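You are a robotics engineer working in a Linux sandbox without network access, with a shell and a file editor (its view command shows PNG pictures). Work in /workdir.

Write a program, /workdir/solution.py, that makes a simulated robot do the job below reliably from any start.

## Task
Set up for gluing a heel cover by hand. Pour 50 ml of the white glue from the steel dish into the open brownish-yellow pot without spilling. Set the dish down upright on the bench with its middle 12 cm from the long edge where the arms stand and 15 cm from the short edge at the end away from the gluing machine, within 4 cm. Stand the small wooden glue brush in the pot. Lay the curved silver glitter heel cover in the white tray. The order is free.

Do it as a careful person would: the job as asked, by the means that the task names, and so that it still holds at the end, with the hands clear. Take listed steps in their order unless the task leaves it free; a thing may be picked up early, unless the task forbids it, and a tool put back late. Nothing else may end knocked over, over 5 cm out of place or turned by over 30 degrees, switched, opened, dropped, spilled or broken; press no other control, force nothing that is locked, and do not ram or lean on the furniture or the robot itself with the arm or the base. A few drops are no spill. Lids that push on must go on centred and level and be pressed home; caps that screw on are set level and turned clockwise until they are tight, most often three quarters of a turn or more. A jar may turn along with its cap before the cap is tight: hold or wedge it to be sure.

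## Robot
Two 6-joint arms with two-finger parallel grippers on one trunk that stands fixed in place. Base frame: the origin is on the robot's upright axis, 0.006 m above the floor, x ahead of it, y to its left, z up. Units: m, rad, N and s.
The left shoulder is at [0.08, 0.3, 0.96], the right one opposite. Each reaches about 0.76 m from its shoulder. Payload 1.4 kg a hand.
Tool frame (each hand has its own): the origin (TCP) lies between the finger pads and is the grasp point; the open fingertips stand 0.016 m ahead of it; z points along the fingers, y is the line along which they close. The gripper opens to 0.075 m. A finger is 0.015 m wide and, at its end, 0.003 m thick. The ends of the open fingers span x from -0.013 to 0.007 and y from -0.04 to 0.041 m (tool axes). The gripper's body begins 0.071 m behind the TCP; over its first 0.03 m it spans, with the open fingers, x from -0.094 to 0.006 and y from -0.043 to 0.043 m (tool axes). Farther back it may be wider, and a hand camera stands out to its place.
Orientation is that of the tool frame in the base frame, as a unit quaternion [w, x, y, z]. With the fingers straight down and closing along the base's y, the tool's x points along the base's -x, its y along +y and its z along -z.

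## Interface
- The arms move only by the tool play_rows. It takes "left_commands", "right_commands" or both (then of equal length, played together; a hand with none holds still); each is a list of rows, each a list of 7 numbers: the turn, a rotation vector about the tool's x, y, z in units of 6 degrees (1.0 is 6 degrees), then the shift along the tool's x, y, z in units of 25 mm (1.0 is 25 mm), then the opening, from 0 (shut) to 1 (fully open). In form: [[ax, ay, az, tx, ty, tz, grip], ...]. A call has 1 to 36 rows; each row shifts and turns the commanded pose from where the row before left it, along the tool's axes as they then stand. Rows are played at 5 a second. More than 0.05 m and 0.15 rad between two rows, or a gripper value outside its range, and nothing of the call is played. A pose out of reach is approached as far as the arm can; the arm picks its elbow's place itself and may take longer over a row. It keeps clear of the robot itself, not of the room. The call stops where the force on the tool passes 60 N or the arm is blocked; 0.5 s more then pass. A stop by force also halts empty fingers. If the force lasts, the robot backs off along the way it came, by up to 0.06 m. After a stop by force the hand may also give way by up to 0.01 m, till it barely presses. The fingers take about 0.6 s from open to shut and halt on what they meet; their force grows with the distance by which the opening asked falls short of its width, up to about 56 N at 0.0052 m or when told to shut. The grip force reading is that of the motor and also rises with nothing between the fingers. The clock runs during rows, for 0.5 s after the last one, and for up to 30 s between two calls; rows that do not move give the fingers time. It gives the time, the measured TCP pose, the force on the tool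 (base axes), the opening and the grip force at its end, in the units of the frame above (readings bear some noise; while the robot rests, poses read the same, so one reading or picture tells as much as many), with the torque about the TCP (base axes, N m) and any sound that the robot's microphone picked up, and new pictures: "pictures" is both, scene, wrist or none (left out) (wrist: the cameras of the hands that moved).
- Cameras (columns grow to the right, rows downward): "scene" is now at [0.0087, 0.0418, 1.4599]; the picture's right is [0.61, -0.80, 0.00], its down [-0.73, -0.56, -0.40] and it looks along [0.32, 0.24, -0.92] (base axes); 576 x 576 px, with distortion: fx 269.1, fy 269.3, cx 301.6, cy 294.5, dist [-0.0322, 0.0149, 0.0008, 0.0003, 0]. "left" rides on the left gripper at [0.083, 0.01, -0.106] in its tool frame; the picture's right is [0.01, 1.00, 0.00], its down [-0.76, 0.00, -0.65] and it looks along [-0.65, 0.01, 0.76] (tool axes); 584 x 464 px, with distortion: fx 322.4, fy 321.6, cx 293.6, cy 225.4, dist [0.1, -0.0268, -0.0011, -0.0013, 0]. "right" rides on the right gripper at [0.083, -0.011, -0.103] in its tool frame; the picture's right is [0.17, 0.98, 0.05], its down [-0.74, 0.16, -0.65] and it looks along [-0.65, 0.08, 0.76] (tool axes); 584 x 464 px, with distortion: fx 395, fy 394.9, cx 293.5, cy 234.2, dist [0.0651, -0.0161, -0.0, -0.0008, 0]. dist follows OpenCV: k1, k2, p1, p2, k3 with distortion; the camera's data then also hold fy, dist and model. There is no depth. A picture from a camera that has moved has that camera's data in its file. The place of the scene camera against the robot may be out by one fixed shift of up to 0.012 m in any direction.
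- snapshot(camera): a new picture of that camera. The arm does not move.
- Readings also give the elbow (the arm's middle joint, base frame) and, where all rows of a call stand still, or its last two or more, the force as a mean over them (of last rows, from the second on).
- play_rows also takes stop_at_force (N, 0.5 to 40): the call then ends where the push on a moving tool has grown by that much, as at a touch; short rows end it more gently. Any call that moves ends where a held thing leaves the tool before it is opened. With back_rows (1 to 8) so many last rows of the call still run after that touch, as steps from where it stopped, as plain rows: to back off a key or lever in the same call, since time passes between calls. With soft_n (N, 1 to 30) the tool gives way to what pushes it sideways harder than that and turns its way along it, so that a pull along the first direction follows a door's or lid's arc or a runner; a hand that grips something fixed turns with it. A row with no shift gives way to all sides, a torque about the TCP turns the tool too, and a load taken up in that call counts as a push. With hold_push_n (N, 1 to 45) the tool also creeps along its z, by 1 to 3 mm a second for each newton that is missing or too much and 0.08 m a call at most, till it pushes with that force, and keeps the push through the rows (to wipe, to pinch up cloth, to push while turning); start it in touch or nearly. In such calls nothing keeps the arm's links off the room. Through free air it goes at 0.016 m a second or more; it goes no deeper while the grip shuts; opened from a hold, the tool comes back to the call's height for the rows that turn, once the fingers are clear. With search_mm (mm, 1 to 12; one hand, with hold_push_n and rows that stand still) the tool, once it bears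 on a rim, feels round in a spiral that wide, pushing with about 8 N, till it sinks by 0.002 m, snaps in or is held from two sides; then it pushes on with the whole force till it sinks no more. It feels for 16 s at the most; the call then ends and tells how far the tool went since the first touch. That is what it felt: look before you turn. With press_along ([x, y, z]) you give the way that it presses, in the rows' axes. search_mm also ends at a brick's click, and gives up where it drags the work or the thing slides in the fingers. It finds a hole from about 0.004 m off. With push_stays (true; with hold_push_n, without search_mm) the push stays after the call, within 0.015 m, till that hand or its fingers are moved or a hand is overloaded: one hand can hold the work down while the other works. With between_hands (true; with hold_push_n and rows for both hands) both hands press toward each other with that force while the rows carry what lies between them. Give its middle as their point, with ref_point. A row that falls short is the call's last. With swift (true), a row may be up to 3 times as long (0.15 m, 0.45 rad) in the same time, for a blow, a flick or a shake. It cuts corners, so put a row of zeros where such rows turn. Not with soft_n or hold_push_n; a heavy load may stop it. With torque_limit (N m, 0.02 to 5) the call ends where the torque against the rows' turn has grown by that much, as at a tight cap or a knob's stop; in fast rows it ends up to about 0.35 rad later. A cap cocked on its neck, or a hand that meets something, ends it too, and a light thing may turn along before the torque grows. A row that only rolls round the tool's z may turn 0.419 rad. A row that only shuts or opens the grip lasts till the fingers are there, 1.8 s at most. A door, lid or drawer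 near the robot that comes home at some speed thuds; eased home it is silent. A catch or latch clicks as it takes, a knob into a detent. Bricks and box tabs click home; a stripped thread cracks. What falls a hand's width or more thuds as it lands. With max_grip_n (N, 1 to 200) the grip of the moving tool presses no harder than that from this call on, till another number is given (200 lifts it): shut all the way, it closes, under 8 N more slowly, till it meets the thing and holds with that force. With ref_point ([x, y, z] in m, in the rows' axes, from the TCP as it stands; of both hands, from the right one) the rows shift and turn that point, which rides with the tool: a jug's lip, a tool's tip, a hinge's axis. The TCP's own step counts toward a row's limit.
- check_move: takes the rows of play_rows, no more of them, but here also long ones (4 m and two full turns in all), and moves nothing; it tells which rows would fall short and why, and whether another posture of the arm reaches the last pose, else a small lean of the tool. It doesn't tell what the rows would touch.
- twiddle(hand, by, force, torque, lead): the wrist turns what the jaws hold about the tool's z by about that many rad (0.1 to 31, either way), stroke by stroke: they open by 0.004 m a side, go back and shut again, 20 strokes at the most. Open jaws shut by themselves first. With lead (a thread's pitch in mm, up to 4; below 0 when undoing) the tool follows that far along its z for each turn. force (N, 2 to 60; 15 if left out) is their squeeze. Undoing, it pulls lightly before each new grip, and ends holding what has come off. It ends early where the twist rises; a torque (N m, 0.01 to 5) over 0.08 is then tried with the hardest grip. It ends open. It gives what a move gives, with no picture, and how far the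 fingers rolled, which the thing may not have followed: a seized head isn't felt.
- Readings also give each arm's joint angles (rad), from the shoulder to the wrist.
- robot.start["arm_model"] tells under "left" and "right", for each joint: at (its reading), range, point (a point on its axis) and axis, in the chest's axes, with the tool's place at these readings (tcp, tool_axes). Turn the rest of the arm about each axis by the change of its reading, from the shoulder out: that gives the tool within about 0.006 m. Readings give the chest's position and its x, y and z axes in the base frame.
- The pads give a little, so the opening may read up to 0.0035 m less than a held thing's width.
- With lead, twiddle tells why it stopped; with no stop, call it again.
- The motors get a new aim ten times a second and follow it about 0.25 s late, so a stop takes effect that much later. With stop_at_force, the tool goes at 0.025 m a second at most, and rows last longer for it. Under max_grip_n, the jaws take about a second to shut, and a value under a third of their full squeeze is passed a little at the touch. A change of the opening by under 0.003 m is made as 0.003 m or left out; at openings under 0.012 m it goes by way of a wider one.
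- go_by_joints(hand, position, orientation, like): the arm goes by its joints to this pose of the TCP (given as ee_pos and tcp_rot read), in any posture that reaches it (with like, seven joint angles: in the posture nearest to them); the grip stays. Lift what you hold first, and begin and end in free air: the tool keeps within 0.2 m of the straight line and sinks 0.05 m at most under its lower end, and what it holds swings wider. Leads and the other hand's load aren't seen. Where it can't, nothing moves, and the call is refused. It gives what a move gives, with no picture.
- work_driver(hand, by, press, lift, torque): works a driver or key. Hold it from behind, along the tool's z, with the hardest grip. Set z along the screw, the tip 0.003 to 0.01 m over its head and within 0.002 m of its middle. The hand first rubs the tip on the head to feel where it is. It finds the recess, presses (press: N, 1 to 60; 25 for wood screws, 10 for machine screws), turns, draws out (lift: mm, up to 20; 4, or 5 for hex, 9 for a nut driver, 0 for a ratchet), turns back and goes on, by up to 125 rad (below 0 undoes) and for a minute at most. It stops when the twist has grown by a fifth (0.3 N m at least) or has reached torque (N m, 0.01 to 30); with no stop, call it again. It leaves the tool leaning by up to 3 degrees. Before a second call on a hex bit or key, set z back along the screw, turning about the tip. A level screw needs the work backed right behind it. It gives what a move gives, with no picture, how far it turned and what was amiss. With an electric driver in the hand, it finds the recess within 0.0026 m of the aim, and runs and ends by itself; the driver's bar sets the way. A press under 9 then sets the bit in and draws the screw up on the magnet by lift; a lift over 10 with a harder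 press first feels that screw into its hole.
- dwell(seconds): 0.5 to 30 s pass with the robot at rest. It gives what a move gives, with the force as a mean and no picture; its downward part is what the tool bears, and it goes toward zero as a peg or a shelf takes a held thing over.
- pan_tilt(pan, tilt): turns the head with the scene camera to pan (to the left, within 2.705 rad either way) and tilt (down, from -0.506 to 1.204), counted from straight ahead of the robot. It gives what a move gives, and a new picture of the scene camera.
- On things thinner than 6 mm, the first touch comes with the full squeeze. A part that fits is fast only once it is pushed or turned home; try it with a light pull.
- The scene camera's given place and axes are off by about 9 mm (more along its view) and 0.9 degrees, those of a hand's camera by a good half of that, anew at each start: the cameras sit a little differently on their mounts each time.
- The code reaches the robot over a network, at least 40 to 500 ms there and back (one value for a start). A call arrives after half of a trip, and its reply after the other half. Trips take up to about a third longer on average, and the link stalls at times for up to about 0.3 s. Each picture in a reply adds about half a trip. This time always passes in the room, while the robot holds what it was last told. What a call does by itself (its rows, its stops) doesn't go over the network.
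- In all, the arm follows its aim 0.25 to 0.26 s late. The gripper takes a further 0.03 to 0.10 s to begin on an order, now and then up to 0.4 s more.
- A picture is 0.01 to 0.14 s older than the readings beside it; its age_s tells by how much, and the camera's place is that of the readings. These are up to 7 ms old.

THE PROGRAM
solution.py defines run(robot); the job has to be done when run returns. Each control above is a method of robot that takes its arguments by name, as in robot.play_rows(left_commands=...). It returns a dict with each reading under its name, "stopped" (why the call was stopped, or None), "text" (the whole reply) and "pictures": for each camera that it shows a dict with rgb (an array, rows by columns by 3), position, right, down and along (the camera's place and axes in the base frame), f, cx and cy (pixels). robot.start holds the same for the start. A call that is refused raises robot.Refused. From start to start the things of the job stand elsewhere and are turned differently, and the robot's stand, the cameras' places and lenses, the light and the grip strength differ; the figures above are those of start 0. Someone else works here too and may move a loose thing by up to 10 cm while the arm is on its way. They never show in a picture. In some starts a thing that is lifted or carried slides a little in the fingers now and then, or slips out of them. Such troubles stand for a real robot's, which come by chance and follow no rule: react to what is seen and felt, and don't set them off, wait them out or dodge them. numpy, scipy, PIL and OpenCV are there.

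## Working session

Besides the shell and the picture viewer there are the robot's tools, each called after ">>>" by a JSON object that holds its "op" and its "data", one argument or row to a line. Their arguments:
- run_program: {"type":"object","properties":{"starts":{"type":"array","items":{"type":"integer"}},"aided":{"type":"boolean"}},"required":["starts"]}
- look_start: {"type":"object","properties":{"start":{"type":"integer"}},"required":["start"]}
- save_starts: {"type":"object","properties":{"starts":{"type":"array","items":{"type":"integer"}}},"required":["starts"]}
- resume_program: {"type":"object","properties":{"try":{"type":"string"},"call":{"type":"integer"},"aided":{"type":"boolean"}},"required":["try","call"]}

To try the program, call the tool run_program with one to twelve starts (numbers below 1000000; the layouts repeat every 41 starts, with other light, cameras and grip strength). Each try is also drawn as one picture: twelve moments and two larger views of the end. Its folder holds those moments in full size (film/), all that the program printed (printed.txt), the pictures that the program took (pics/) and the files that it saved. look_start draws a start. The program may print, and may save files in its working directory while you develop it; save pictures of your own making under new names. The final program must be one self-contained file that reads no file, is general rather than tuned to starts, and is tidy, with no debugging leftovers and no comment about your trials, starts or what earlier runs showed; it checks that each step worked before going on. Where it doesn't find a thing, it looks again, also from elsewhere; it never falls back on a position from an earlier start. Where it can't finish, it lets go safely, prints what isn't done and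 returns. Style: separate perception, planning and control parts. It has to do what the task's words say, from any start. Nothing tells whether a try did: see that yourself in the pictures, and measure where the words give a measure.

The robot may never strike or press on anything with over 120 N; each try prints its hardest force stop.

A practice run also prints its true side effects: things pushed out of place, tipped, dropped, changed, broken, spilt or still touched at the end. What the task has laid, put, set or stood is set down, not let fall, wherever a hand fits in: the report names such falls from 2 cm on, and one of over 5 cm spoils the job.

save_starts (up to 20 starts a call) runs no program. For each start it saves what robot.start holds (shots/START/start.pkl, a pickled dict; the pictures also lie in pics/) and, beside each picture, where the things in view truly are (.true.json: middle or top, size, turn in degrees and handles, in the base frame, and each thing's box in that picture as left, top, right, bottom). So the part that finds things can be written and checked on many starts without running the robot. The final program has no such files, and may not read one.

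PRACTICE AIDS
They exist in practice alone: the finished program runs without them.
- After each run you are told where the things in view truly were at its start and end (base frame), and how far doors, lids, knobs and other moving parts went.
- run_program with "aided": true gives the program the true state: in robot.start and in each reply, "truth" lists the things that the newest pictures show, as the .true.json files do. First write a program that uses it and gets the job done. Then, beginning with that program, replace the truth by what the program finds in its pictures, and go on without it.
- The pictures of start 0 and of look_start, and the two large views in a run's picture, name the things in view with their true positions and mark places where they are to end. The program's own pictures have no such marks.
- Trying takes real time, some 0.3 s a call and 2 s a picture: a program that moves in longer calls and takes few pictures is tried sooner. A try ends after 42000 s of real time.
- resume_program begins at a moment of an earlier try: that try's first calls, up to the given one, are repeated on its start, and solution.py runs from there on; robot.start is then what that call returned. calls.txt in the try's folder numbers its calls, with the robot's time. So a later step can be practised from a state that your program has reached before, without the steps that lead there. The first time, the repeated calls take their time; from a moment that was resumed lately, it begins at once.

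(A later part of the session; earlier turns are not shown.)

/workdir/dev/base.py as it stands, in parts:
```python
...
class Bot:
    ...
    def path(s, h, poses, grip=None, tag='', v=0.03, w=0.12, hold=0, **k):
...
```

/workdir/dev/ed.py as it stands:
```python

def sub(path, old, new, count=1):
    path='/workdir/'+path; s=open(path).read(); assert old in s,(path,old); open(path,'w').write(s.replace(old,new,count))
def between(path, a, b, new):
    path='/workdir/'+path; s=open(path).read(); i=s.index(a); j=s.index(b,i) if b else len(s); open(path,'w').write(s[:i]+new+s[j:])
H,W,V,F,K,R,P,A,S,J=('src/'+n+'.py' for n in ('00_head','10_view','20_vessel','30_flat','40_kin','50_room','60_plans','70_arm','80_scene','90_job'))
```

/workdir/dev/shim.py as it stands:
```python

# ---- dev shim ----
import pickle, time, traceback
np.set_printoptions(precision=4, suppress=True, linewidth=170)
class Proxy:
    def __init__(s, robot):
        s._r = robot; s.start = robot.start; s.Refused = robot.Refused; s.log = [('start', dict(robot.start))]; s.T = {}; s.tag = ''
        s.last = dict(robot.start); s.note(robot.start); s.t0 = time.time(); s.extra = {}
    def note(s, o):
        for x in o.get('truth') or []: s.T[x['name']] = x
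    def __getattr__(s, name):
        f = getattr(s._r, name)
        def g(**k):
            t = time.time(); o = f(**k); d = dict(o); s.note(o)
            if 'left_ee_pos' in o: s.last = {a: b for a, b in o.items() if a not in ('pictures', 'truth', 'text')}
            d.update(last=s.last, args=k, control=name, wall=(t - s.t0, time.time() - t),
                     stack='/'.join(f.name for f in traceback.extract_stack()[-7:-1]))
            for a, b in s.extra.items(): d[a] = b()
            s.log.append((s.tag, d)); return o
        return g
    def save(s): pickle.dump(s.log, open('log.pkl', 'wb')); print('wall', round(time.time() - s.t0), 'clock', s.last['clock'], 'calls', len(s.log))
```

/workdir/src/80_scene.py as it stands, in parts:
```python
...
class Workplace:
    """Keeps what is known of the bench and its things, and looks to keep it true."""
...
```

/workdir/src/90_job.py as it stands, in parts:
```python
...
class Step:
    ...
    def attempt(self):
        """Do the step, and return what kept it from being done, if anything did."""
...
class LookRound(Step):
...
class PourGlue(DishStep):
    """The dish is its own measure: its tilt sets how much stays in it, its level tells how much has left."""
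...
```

```bash
cd /workdir/dev && cat dump.py; ls ../runs/019_start7; cat trace.py | head -90; cat build.sh
```

```text
# ---- dev: more pictures, then empty the pot so that the report tells how much was in it ----
def dump_pot(w):
    arm = w.hand; m = arm.model
    w.inspect(arm, POT); pot = w.places[POT].but(level=0.03); room = w.room(arm, POT, BRUSH)
    b = G['r'].T.get('glue brush'); away = np.array(b['centre']) - G['r'].T['yellow glue pot']['centre']
    opts = []
    for side, pitch, flip in itertools.product(np.arange(12) * math.pi / 6, (0.5, 0.7), (0, math.pi)):
        g = wall_grasp(pot, side, pitch, flip).raised(-0.008)
        if reaches(m, g, backed_off(g, 0.08), g.raised(0.12)) and min(room.clearance(m.balls(backed_off(g, by), WALL_OPENING)) for by in (0, 0.04)) > 0.005:
            ih = pot.carried(g.inverse()); a0 = m.kinematics.angles(m.as_read(g.raised(0.12))); best = None
            for dp, dr in itertools.product(np.arange(0, 1.3, 0.2), np.arange(-3.2, 3.3, 0.2)):
                a = a0 + [0, 0, 0, -dp, 0, dr]
                if (a > m.kinematics.low + .1).all() and (a < m.kinematics.high - .1).all():
                    t = m.kinematics.tool(a); best = cheapest([best, (max((t.R @ ih.axis)[2], -0.8) + .05 * dp, t)])
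            if best: opts.append((best[0] + .3 * heading(side) @ unit(away * FLAT), g, best[1]))
    c, g, t = cheapest(opts); say('dump', c)
    arm.grip = WALL_OPENING; arm.travel(w.room(arm, BRUSH), backed_off(g, 0.08)); arm.settle(); arm.follow(g, speed=.05); arm.settle(); arm.set_grip(0.0, 0.01)
    arm.follow(g.raised(0.12)); arm.travel(room, m.as_true(t)); w.link.call('dwell', seconds=5); say('dumped', mm(arm.opening)); arm.look()
def extra(w): dump_pot(w)
calls.txt
film
film.png
log.pkl
pics
printed.txt
solution.py
trace.txt

# ---- dev trace ----
def mm(v): return (np.asarray(v) * 1000).round(1)
TRUE = {'dish': 'steel glue dish', 'pot': 'yellow glue pot', 'heel cover': 'long glitter heel cover', 'brush': 'glue brush', 'tray': 'white work tray'}
G = {}
OUT = __import__('io').StringIO()
def say(*a):
    for f in [OUT] + [None] * (a[0] in ('RECOVER', 'poured', 'dumped', 'scale')): print(f"[{len(G['r'].log)-1:3d} {G['r'].last['clock']:6.1f}]", *a, file=f)
def hook(cls, name, after=None, before=None):
    f = getattr(cls, name) if isinstance(cls, type) else globals()[name]
    def g(*a, **k):
        if before: before(*a, **k)
        t = time.process_time()
        try: o = f(*a, **k)
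        except Trouble as e:
            if not getattr(e, 'said', 0): e.said = 1; say('!!', name, type(e).__name__, e)
            raise
        G['dt'] = time.process_time() - t
        if after:
            try: after(o, *a, **k)
            except Exception as e: print('hook', name, repr(e))
        return o
    if isinstance(cls, type): setattr(cls, name, g)
    else: globals()[name] = g
def vs(v): return f"sup {getattr(v,'support',0):.2f}" + (f" lev {v.level*1000:.1f} ml {v.content():.1f} shore {getattr(v,'shore',0):.2f}" if v.level else '')
def a_note(o, w, view, thing, place):
    p = w.places[thing]; t = G['r'].T.get(TRUE[thing.name]); c = p.p - UP * (p.height / 2 if isinstance(p, Vessel) else .015 if thing is TRAY else 0)
    say('note', thing.name, c.round(3), 'd', round(np.linalg.norm(view.pose.p - p.p), 2), vs(p) if isinstance(p, Vessel) else f"yaw {np.degrees(bearing(p.R[:,0])):.0f} {G.get('flat')}", 'err', t and mm(c - t['centre']), G.pop('droop', ''))
def a_flat(o, *a, **k): G['flat'] = G.get('flat', '')[-10:] + f' {o.size:.2f}/{o.score:.2f}'
def st(tag):
    def f(o, h, *a, **k): say(tag, o, h.side, 'lag', mm(h.pose.p - h.goal.p), 'z', mm(h.pose.p[2] - G['w'].bench.z), 'Fz', h.reading('ft_force')[2], 'M', round(h.pose.R[:, 0] @ h.reading('moment'), 2), 'g', mm(h.opening), h.reading('finger_force'))
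    return f
def plain(x): return dict(x.__dict__, shape=x.shape.name) if isinstance(x, Vessel) else tuple(x) if x is not None else None
def a_view(v, *a, **k):
    w = G['w']; s = G.get('step')
    G['r'].log[-1][1].update(pose=tuple(v.pose), hidden=np.packbits(v.hidden > 0), bench=w.bench and (tuple(w.bench.frame), w.bench.scale), places={t.name: plain(p) for t, p in w.places.items()},
        tools={h.side: tuple(h.pose) for h in (w.hand, w.other)}, balls=w.hand.balls, in_hand=plain(getattr(s, 'in_hand', None)), T=dict(G['r'].T))
def b_do(s): G['step'] = s; G['r'].tag = type(s).__name__; say('=====', s.words)
hook(Workplace, '__init__', before=lambda w, r: G.update(w=w)); hook(Workplace, 'note', a_note); hook(Chart, 'match', a_flat); hook(None, 'find_creased', lambda o, *a: say('creased', o and o.p))
hook(Workplace, 'calibrate', lambda o, w: say('scale', round(w.bench.scale, 4), 'true', G['r'].T and round(G['r'].T['bench back strip']['size'][0] / 1.32, 4), 'head', mm(w.head_shift), 'cam', mm(w.hand.camera_shifts).tolist(), 'goal', w.bench.goal))
hook(Workplace, 'sight', lambda o, w, arm, t: o or say('not seen', t.name))
hook(Workplace, 'watch_pot', lambda o, w: say('watch offset', mm(w.other.model.offset), 'cam', mm(w.other.camera_shifts).tolist()))
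hook(Workplace, 'home_in'); hook(Workplace, 'check_pot'); hook(Arm, 'play'); hook(Arm, 'follow')
hook(ArmModel, 'learn_upright', lambda o, m, *a: G.update(droop=np.degrees(m.droop[:2]).round(1)))
hook(VesselFinder, 'support', lambda o, *a: o < .8 and say('pot support', round(o, 2)))
hook(StandBrush, 'bring_over_pot', lambda o, s: say('over pot', mm(s.in_hand.p)))
hook(Workplace, 'land_at', lambda o, w, a, *x: say('landed', mm(a.model.offset), mm(a.camera_shifts).tolist()))
hook(PourGlue, 'take_stock', lambda o, s: s.poured and say('poured', 'stock', round(s.poured, 1)))
hook(Arm, 'look', a_view); hook(Workplace, 'head_view', a_view)
for n in ('touch_down', 'press_evenly', 'set_grip'): hook(Arm, n, st(n))
hook(DishStep, 'measure_hold', lambda o, s, *a: say('hold', mm(hold_depth(s.in_hand)), 'axis', np.degrees(s.arm.pose.R @ s.in_hand.axis)[:2].round(1), 'g', mm(s.arm.opening), 'trim', mm(s.arm.trim), 'lag', mm(s.arm.pose.p - s.arm.goal.p)))
for n in ('plan_cover', 'plan_brush', 'plan_dish'): hook(None, n, lambda o, *a, n=n: say(n, o and (round(float(o[0]), 2), round(np.degrees(angle_between(o[1].R[:, 2], -UP))), bool(getattr(o, 'stopover', 0))), f"{G['dt']:.1f}s"))
def subclasses(c): return [x for s in c.__subclasses__() for x in [s] + subclasses(s)]
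for c in subclasses(Step):
    if 'do' in c.__dict__: hook(c, 'do', before=b_do)
def a_rec(s):
    e = __import__('sys').exc_info()[1]; say('RECOVER', repr(e))
    if not isinstance(e, Trouble): traceback.print_exc(file=__import__('sys').stdout)
hook(Step, 'recover', before=a_rec)
hook(None, 'cover_share', lambda o, *a: say('cover share', round(o, 2)))
hook(PourGlue, 'aim', lambda o, s, **k: say('aim off', mm(s.pot.p - s.work.places[POT].p), 'tilt', np.degrees([s.tilt, angle_between(s.arm.pose.R @ s.in_hand.axis, UP), G.pop('read', 0) or 0, s.tilt_error]).round(1), 'lag', mm(s.arm.pose.p - s.arm.goal.p), G.get('best')))
hook(None, 'read_tilt', lambda o, *a: G.update(read=o)); hook(VesselFinder, "find_afar", lambda o, *a: G.update(best=o and vs(o)))
hook(None, 'changed_share', lambda o, *a: say('changed', round(o, 3)))
hook(PourGlue, 'meter', lambda o, s, *a: say('poured', round(s.poured, 1)))
job = run
def extra(w): pass
def run(robot):
    r = G['r'] = Proxy(robot)
    try: job(r); r.tag = 'extra'; extra(G['w'])
    except Exception: traceback.print_exc(file=__import__('sys').stdout)
    finally: r.save(); open('trace.txt', 'w').write(OUT.getvalue())
#!/bin/bash
cd /workdir; cat src/[0-9]*.py > solution.py
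for f in "$@"; do cat dev/$f >> solution.py; done
python -m py_compile solution.py && wc -l solution.py
```

```bash
cd /workdir && cat src/60_plans.py
```

```text
# ---- grasps and placings ----------------------------------------------------
def reaches(model, *poses):
    return all(model.slack(pose) > 0.07 for pose in poses)


def tightness(gap, ample):
    """A cost that grows as a clearance shrinks below an ample one."""
    return max(0.0, 1 - gap / ample) ** 2


def lifted(model, room, pose, height, load=None):
    """The pose raised, and drawn toward the shoulder or off the trunk as far as need be, or None."""
    inward = -heading(model.outward(pose.p))
    for nearer, ahead in ((0, 0), (0.15, 0), (0.3, 0), (0, 0.3), (0.3, 0.3), (0, 0.6), (0.5, 0.5)):
        option = pose.shifted((UP + inward * nearer + heading(0) * ahead) * height)
        if reaches(model, option) and (load is None or free_gap(model, room, option, 0.01, load) > 0) \
                and all(room.clearance(model.balls(pose.toward(option, share), 0.01)) > 0.006 for share in (0.5, 1)):
            return option
    return None


def cost_of(option):
    """An option is None if it is impossible, else a tuple that begins with its cost."""
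    return option[0] if option else math.inf


def ranked(options):
    """The possible options, cheapest first."""
    return sorted((option for option in options if cost_of(option) < math.inf), key=cost_of)


def cheapest(options):
    return next(iter(ranked(options)), None)


# The cover is pinched up into a fold, with both fingertips pressing on it.
FOLD_OPENING = 0.060
FOLD_PRESS = 0.026      # how far the command goes beyond the touch
FOLD_LIFT = 0.11
FOLD_POINT = np.array([0.002, 0.0, TIP_AHEAD])
FOLD_LOAD = np.array([(0.0, side * 0.03, 0.055, 0.025) for side in (-1, 1)])

CoverPlan = namedtuple("CoverPlan", "cost grasp flip pitch")


def fold_pose(cover, flip, pitch, lean=0.0):
    axes = cover.R @ turn_z(flip + math.pi / 2) @ turn_x(lean) @ turn_y(-pitch) @ FINGERS_DOWN
    return Pose(cover.to_world([0, -0.003, 0]) - axes @ FOLD_POINT, axes)


def laying_opening(tool):
    """How far the fingers open in the tray: the less, the more the lower one would dig in."""
    return FOLD_OPENING * (1.07 - 1.1 * abs(tool.R[2, 1]))


def plan_laying(model, room, tray, flip, pitch):
    """The cost and tool pose for laying the held cover along the tray, or None."""
    options = []
    off_trunk = heading(0) + UP
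    changes = itertools.product((0, -0.15, 0.15), np.arange(-3, 4) * 0.17, np.arange(-4, 5) * 0.12, (0, 0.007, 0.014))
    for cost, (skew, more, lean, dodge) in sorted((np.abs(c) @ [2, 1.2, 2.5, 45], c) for c in changes):
        if cost > cost_of(cheapest(options)):
            break
        for end in (0, math.pi):
            cover = tray @ Pose(UP * (0.004 - TRAY_SIZE[2]) * room.bench.scale, turn_z(end + skew))
            tool = fold_pose(cover.shifted(cover.R[:, 1] * 0.01 + off_trunk * dodge), flip, pitch + more, lean)
            if reaches(model, tool.raised(0.05), tool.raised(-0.015)):
                gap = room.clearance(model.balls(tool, laying_opening(tool)))
                if gap > 0.002 and lifted(model, room, tool, FOLD_LIFT, FOLD_LOAD):
                    options.append((cost + 3 * tightness(gap, 0.015), tool))
    return cheapest(options)


def plan_cover(model, room, cover, tray):
    """How an arm best takes the cover to the tray, or None."""
    options = []
    for pitch, flip in itertools.product((0, 0.17, -0.17, 0.34, -0.34, 0.51, -0.51), (0, math.pi)):
        grasp = fold_pose(cover, flip, pitch)
        gap = room.clearance(model.balls(grasp, FOLD_OPENING))
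        cost = 1.5 * abs(pitch) + 3 * tightness(gap, 0.015) + tightness(model.slack(grasp), 0.3)
        if gap < 0.002 or cost > cost_of(cheapest(options)):
            continue
        if reaches(model, grasp.raised(-FOLD_PRESS - 0.015), grasp, grasp.raised(0.045)) \
                and lifted(model, room, grasp, FOLD_LIFT):
            laying = plan_laying(model, room, tray, flip, pitch)
            if laying:
                options.append(CoverPlan(cost + laying[0], grasp, flip, pitch))
    return cheapest(options)


# The brush is taken near its handle's end, if it can be with the fingers slanted toward its head.
BRUSH_OPENING = 0.026
BRUSH_LIFT = 0.07
BRUSH_OVER_RIM = 0.025
REGRASP_COST = 1.0

BrushPlan = namedtuple("BrushPlan", "cost grasp stopover")      # with a stopover it is laid down and taken anew


def brush_load(in_hand, scale):
    return as_balls(in_hand.to_world(np.outer([-0.4, 0, 0.22, 0.42], [BRUSH_LENGTH * scale, 0, 0])), 0.011)


def brush_hold(scale, flip, slant, from_end):
    """The tool's pose in the frame of the brush."""
    axes = turn_y(-slant) @ turn_z(flip) @ FINGERS_DOWN
    tips = [from_end - BRUSH_LENGTH * scale / 2, 0, -BRUSH_RADIUS]
    return Pose(tips - axes @ [0.001 - 0.006 * axes[2, 0], 0, TIP_AHEAD], axes)


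def plan_standing(model, room, pot, in_hand):
    """The cost and tool pose for standing the held brush in the pot, or None."""
    options = []
    floor = pot.centre - UP * POT.depth * pot.scale
    slants = [(0.0, 0.0)] + list(itertools.product((0.15, 0.28), np.arange(8) * math.pi / 4))
    for drop, (slant, side), spin in itertools.product((0.002, 0.009), slants, np.arange(18) * math.pi / 9):
        cost = 40 * drop + abs(slant - 0.15)
        if cost > cost_of(cheapest(options)):
            continue
        axes = turn(heading(side) * slant) @ turn_z(spin) @ turn_y(math.pi / 2)
        middle = floor + UP * (drop - axes[2, 0] * BRUSH_LENGTH * pot.scale / 2) - axes[:, 0] * FLAT * 0.02
        tool = Pose(middle, axes) @ in_hand.inverse()
        above = over_rim(tool, pot)
        if reaches(model, tool, above):
            gap = min(room.clearance(model.balls(pose, BRUSH_OPENING)) for pose in (tool, above))
            slack = min(map(model.slack, (tool, above)))
            if gap > 0.002:
                options.append((cost + 3 * tightness(gap, 0.014) + tightness(slack, 0.3), tool))
    return cheapest(options)


def over_rim(release, pot):
    return release.raised(pot.height + BRUSH_OVER_RIM)


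def plan_glance(model, room, above, load):
    """A pose beside one over the pot, so that the fingers don't hide the pot."""
    ahead = unit(above.R[:, 2] * FLAT)
    poses = [above.shifted(turn_z(way) @ ahead * by) for way, by in ((2.0, 0.08), (-2.0, 0.08), (math.pi, 0.1))]
    return next((pose for pose in poses if reaches(model, pose) and free_gap(model, room, pose, 0.01, load) > 0.012),
                above)


def cost_at_brush(model, room, tool):
    """What it costs to have the fingers round the lying brush; infinite if they can't be."""
    if not (reaches(model, tool.raised(0.04), tool.raised(-0.015)) and lifted(model, room, tool, BRUSH_LIFT)):
        return math.inf
    gap = min(room.clearance(model.balls(tool.raised(z), BRUSH_OPENING)) for z in (0, 0.04))
    return 3 * tightness(gap, 0.012) if gap > 0.002 else math.inf


def plan_stopover(model, room, brush, holds):
    """How to lay the brush where one of the holds, given with their costs, can be had, or None."""
    bench, grasps, best = room.bench, [], None
    for from_end, flip, slant, lean in itertools.product((0.05, 0.02), (0, math.pi), np.arange(-4, 5) * 0.2,
                                                         np.arange(-3, 4) * 0.13):
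        grasp = brush @ Pose(np.zeros(3), turn_x(lean)) @ brush_hold(bench.scale, flip, slant, from_end)
        grasps.append((cost_at_brush(model, room, grasp) + 2 * abs(lean) + 0.3 * abs(slant), grasp))
    grasps = ranked(grasps)[:8]
    for x, y, way in itertools.product(np.arange(-0.6, -0.25, 0.05), (0.07, 0.11, 0.15), np.arange(-4, 5) * 0.4):
        spot = bench.frame.to_world([x, y, BRUSH_RADIUS])
        laid = Pose(spot, turn_z(model.outward(spot) + way))
        if room.clearance(brush_load(laid.raised(0.026), bench.scale)) < 0.018:
            continue
        onward = min(cost + cost_at_brush(model, room, laid @ hold) for cost, hold in holds)
        for cost, grasp in grasps:
            cost += onward + apart(spot, brush.p) + REGRASP_COST
            if cost < cost_of(best):
                stopover = laid @ brush.inverse() @ grasp
                best = cheapest([best, BrushPlan(cost + cost_at_brush(model, room, stopover), grasp, stopover)])
    return best


def plan_brush(model, room, brush, pot):
    """How to take the brush to the pot, or None.  The room is without the brush."""
    holds, options = [], []
    for from_end, slant in itertools.product((0.024, 0.016), np.arange(-1, 5) * 0.2):
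        hold = brush_hold(pot.scale, 0.0, slant, from_end)
        standing = plan_standing(model, room, pot, hold.inverse())
        if standing:
            holds.append((standing[0] + 0.5 * abs(slant - 0.6) + 100 * (0.024 - from_end), hold))
    for (cost, hold), lean in itertools.product(holds, np.arange(-2, 3) * 0.14):
        grasp = brush @ Pose(np.zeros(3), turn_x(lean)) @ hold
        options.append(BrushPlan(cost + 2 * abs(lean) + cost_at_brush(model, room, grasp), grasp, None))
    if cost_of(cheapest(options)) > cost_of(cheapest(holds)) + REGRASP_COST:
        options.append(plan_stopover(model, room, brush, ranked(holds)[:4]))
    return cheapest(options)


# The dish is held by its wall, above the glue, and tipped over the far side of its rim.
WALL_OPENING = 0.028
LEAST_HOLD = 0.009      # of the fingertips under the rim
DISH_LIFT = 0.11
WALL_POINT = np.array([0.0, 0.0, 0.008])
LIP_BEYOND = 0.010      # the lip's place past the pot's middle, as glue runs back under it
POUR_GAP = 0.008        # between the dish's foot and the pot's rim
UNAIMED_RISE = 0.02     # so much higher it stays till it has been seen beside the pot

Pour = namedtuple("Pour", "cost lip bearing")    # the lip's way from the dish's middle, in tool axes


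def tilt_keeping(dish, ml):
    """The tilt at which so much glue stays in the dish."""
    most = radians(72)
    if dish.capacity(most, GLUE_HEAD) > ml:
        return most
    return brentq(lambda tilt: dish.capacity(tilt, GLUE_HEAD) - ml, 0.0, most, xtol=1e-3)


def wall_grasp(dish, side, pitch, flip):
    slope = math.atan(dish.flare)
    axes = turn_z(side) @ turn_y(slope) @ turn_z(flip + math.pi / 2) @ turn_y(-pitch) @ FINGERS_DOWN
    overlap = 0.008 * math.cos(pitch) + 0.007 * abs(math.sin(pitch))
    depth = np.clip(dish.level * dish.scale - 0.002, 0.011, 0.025) - overlap
    return Pose(dish.wall(side, depth / dish.scale) - axes @ WALL_POINT, axes)


def hold_depth(in_hand):
    """How far the fingertips reach under the held dish's rim."""
    return max((in_hand.p - [x, 0, TIP_AHEAD]) @ in_hand.axis for x in ArmModel.FINGER[0, 1:3])


def backed_off(grasp, by):
    """A pose on the way along which the fingers come onto the dish's wall."""
    return grasp.shifted(unit(UP - grasp.R[:, 1] * grasp.R[2, 1] - grasp.R[:, 2] * 0.7) * by)


def pour_pose(in_hand, pour, pot, tilt):
    """The tool pose that holds the dish at a tilt with its lip over the pot."""
    across = unit(np.cross(in_hand.axis, pour.lip))
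    out = np.cross(across, in_hand.axis)
    lip = Pose(in_hand.centre + out * in_hand.radius, np.c_[out, across, in_hand.axis])
    under = max(in_hand.height * (math.cos(tilt) - in_hand.flare * math.sin(tilt)), 0.008)
    place = pot.centre + heading(pour.bearing) * LIP_BEYOND + UP * (under + POUR_GAP)
    return Pose(place, turn_z(pour.bearing) @ turn_y(tilt)) @ lip.inverse()


def plan_pour(model, room, in_hand, pot, tilt, eye):
    """Over which side of the dish and in which direction to pour, in sight of an eye, or None."""
    options = []
    opposite = unit(in_hand.centre - WALL_POINT)
    ring = np.arange(8) * math.pi / 4
    for aside, toward in itertools.product(np.arange(-4, 5) * 0.3, np.arange(24) * math.pi / 12):
        pour = Pour(0.0, turn(in_hand.axis * aside) @ opposite, toward)
        poses = [pour_pose(in_hand, pour, pot, angle) for angle in np.linspace(tilt + 0.12, 0, 4)]
        slack = min(map(model.slack, poses + [poses[-1].raised(UNAIMED_RISE + 0.025)]))
        if slack < 0.09:
            continue
        bodies = [model.balls(pose, 0.0) for pose in poses]
        gap = min(map(room.clearance, bodies))
        if gap > 0.008:
            seen = 0.0
            for pose, body in zip(poses[:3], bodies):
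                dish = in_hand.carried(pose)
                both = np.vstack([body, as_balls(dish.wall(ring, 0.02, 0.02), 0.024)])
                seen += share_in_sight(eye, pot.wall(ring, 0.0), both) + 0.4 * share_in_sight(eye, dish.hull(), body)
            averted = max(angle_between(poses[1].R @ in_hand.axis, eye - pot.p) - radians(55), 0)
            options.append(pour._replace(cost=0.25 * abs(aside) + 4.2 - seen + 10 * averted
                                         + 2 * tightness(gap, 0.035) + 2 * tightness(slack, 0.4)))
    return cheapest(options)


def level_carry(model, room, in_hand, start, end):
    """Tool poses that take the dish, level and high over the bench, to above a pose."""
    first, last = (model.kinematics.angles(model.as_read(pose)) for pose in (start, end))
    if first is None or last is None:
        raise Trouble("a pose is out of reach")
    ends = np.array([pose.to_world(in_hand.centre) for pose in (start, end)])
    ends[:, 2] = np.maximum(ends[:, 2], room.bench.z + in_hand.height + DISH_LIFT)
    poses = []
    for angles, centre in zip(np.linspace(first, last, 16), np.linspace(*ends, 16)):
        axes = model.as_true(model.kinematics.tool(angles)).R
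        axes = turn_onto(axes @ in_hand.axis, UP) @ axes
        pose = Pose(centre - axes @ in_hand.centre, axes)
        nearer = (pose.shifted(-heading(model.outward(pose.p)) * by) for by in np.arange(0, 0.12, 0.005))
        poses.append(next((option for option in nearer if reaches(model, option)), None))
        if poses[-1] is None or room.clearance(model.balls(poses[-1], 0.0)) < 0:
            raise Trouble("no clear way for the dish")
    return poses


def plan_set_down(model, room, in_hand, tool, spot):
    """The cost and tool pose for standing the held dish at a spot or close by, or None."""
    options = []
    level = turn_onto(tool.R @ in_hand.axis, UP) @ tool.R
    shifts = [np.zeros(3)] + [heading(a * math.pi / 4) * by for a in range(8) for by in (0.01, 0.02)]
    for shift in shifts:
        centre = spot + shift + UP * in_hand.height
        rim = in_hand.but(centre=centre, axis=UP).wall(np.arange(12)[:, None] * math.pi / 6, [0, 0.028])
        free = room.clearance(as_balls(rim.reshape(-1, 3), 0.0))
        cost = 60 * np.linalg.norm(shift) + 3 * tightness(free, 0.011)
        if free < 0.002 or cost > cost_of(cheapest(options)):
            continue
        for lean, spin in itertools.product((0, 0.06, 0.12), np.arange(-6, 7) * 0.25):
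            if cost + 20 * lean > cost_of(cheapest(options)):
                break
            axes = turn(np.cross(heading(model.outward(spot)), UP) * lean) @ turn_z(spin) @ level
            pose = Pose(centre + UP * lean * DISH.foot - axes @ in_hand.centre, axes)
            if reaches(model, pose.raised(-0.012), pose.raised(0.03), backed_off(pose, 0.04)) \
                    and lifted(model, room, pose, DISH_LIFT):
                gap = room.clearance(model.balls(pose, WALL_OPENING))
                if gap > 0.004:
                    options.append((cost + 20 * lean + 0.1 * abs(spin) + 2 * tightness(gap, 0.02)
                                    + tightness(model.slack(pose), 0.3), pose))
    return cheapest(options)


def cost_at_dish(model, room, grasp):
    """What it costs to have the fingers on the dish's wall; infinite if they can't be."""
    if not (reaches(model, grasp, backed_off(grasp, 0.08)) and lifted(model, room, grasp, DISH_LIFT)):
        return math.inf
    gap = min(room.clearance(model.balls(backed_off(grasp, by), WALL_OPENING)) for by in (0, 0.04, 0.08))
    return 2 * tightness(gap, 0.025) + tightness(model.slack(grasp), 0.3) if gap > 0.005 else math.inf


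def plan_dish(model, room, dish, plan_use=None):
    """The cost and pose of a grasp for setting the dish down at its goal, or None.  The room is without it.

    `plan_use` plans a use of the dish as it sits in the hand.  That comes first, even if it takes a second grasp.
    """
    options = []
    for pitch, flip in itertools.product(np.arange(7) * 0.17, (0, math.pi)):
        grasps = [wall_grasp(dish, side, pitch, flip) for side in np.arange(24) * math.pi / 12]
        grasps = ranked((0.8 * pitch + cost_at_dish(model, room, grasp), grasp) for grasp in grasps)[:4]
        if not grasps:
            continue
        in_hand = dish.carried(grasps[0][1].inverse())
        use = cost_of(plan_use(in_hand)) if plan_use else 0.0
        for cost, grasp in grasps:
            if cost + use < cost_of(cheapest(options)):
                down = cost_of(plan_set_down(model, room, in_hand, grasp, room.bench.goal))
                options.append((cost + use + min(down, 4 * REGRASP_COST if plan_use else math.inf), grasp))
    return cheapest(options)


def plan_watch(model, room, pot):
    """A pose from which a hand's camera shows the pot and the air above it."""
    return plan_look(model, room, pot.centre + UP * 0.03, 0.105, 0.41, slope=radians(36), veer=-0.6)
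```

```bash
cd /workdir/dev && cat > /tmp/e.py <<'EOF'
import sys; sys.path.insert(0,'/workdir/dev')
from ed import *
between(J,'''        if read and read > radians(31):''','''        return True


class PlaceDish''','''        if read and radians(31) < read < tilt + radians(15):    # else too little of the floor is bare
            self.tilt_error += 0.6 * np.clip(read - tilt - self.tilt_error, -0.03, 0.14)
''')
EOF
python /tmp/e.py; cat > only_pour.py <<'EOF'

def job(robot):
    work = Workplace(robot)
    print(LookRound(work).attempt() or PourGlue(work).attempt())
EOF
./build.sh shim.py trace.py dump.py only_pour.py; grep -n "def aim" -A22 ../src/90_job.py
```

```text
2449 solution.py
295:    def aim(self, reach=0.02, most=0.002):
296-        """See the dish and the pot in one picture and mend the aim, by so much at most; return whether they show."""
297-        pot, dish = self.work.places[POT], self.in_hand.carried(self.arm.pose)
298-        expected = dish.shifted(pot.p - self.pot.p).but(level=None)
299-        view = self.work.check_pot(expected.hull(0.006))
300-        seen = VesselFinder(view).find_afar(expected, reach)
301-        if seen is None or seen.support < 0.65:
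302-            return False
303-        miss = expected.p - seen.p
304-        self.pot = self.pot.shifted(miss * most / max(np.linalg.norm(miss), most))
305-        tilt = angle_between(dish.axis, UP)
306-        read = self.tipped and read_tilt(view, seen.but(axis=dish.axis))
307-        if read and radians(31) < read < tilt + radians(15):    # else too little of the floor is bare
308-            self.tilt_error += 0.6 * np.clip(read - tilt - self.tilt_error, -0.03, 0.14)
309-        return True
310-
311-
312-class PlaceDish(DishStep):
313-    words = "setting the dish down by the bench's corner"
314-
315-    def do(self):
316-        self.work.rest(self.work.other)
317-        if not self.stands_at_goal():
```

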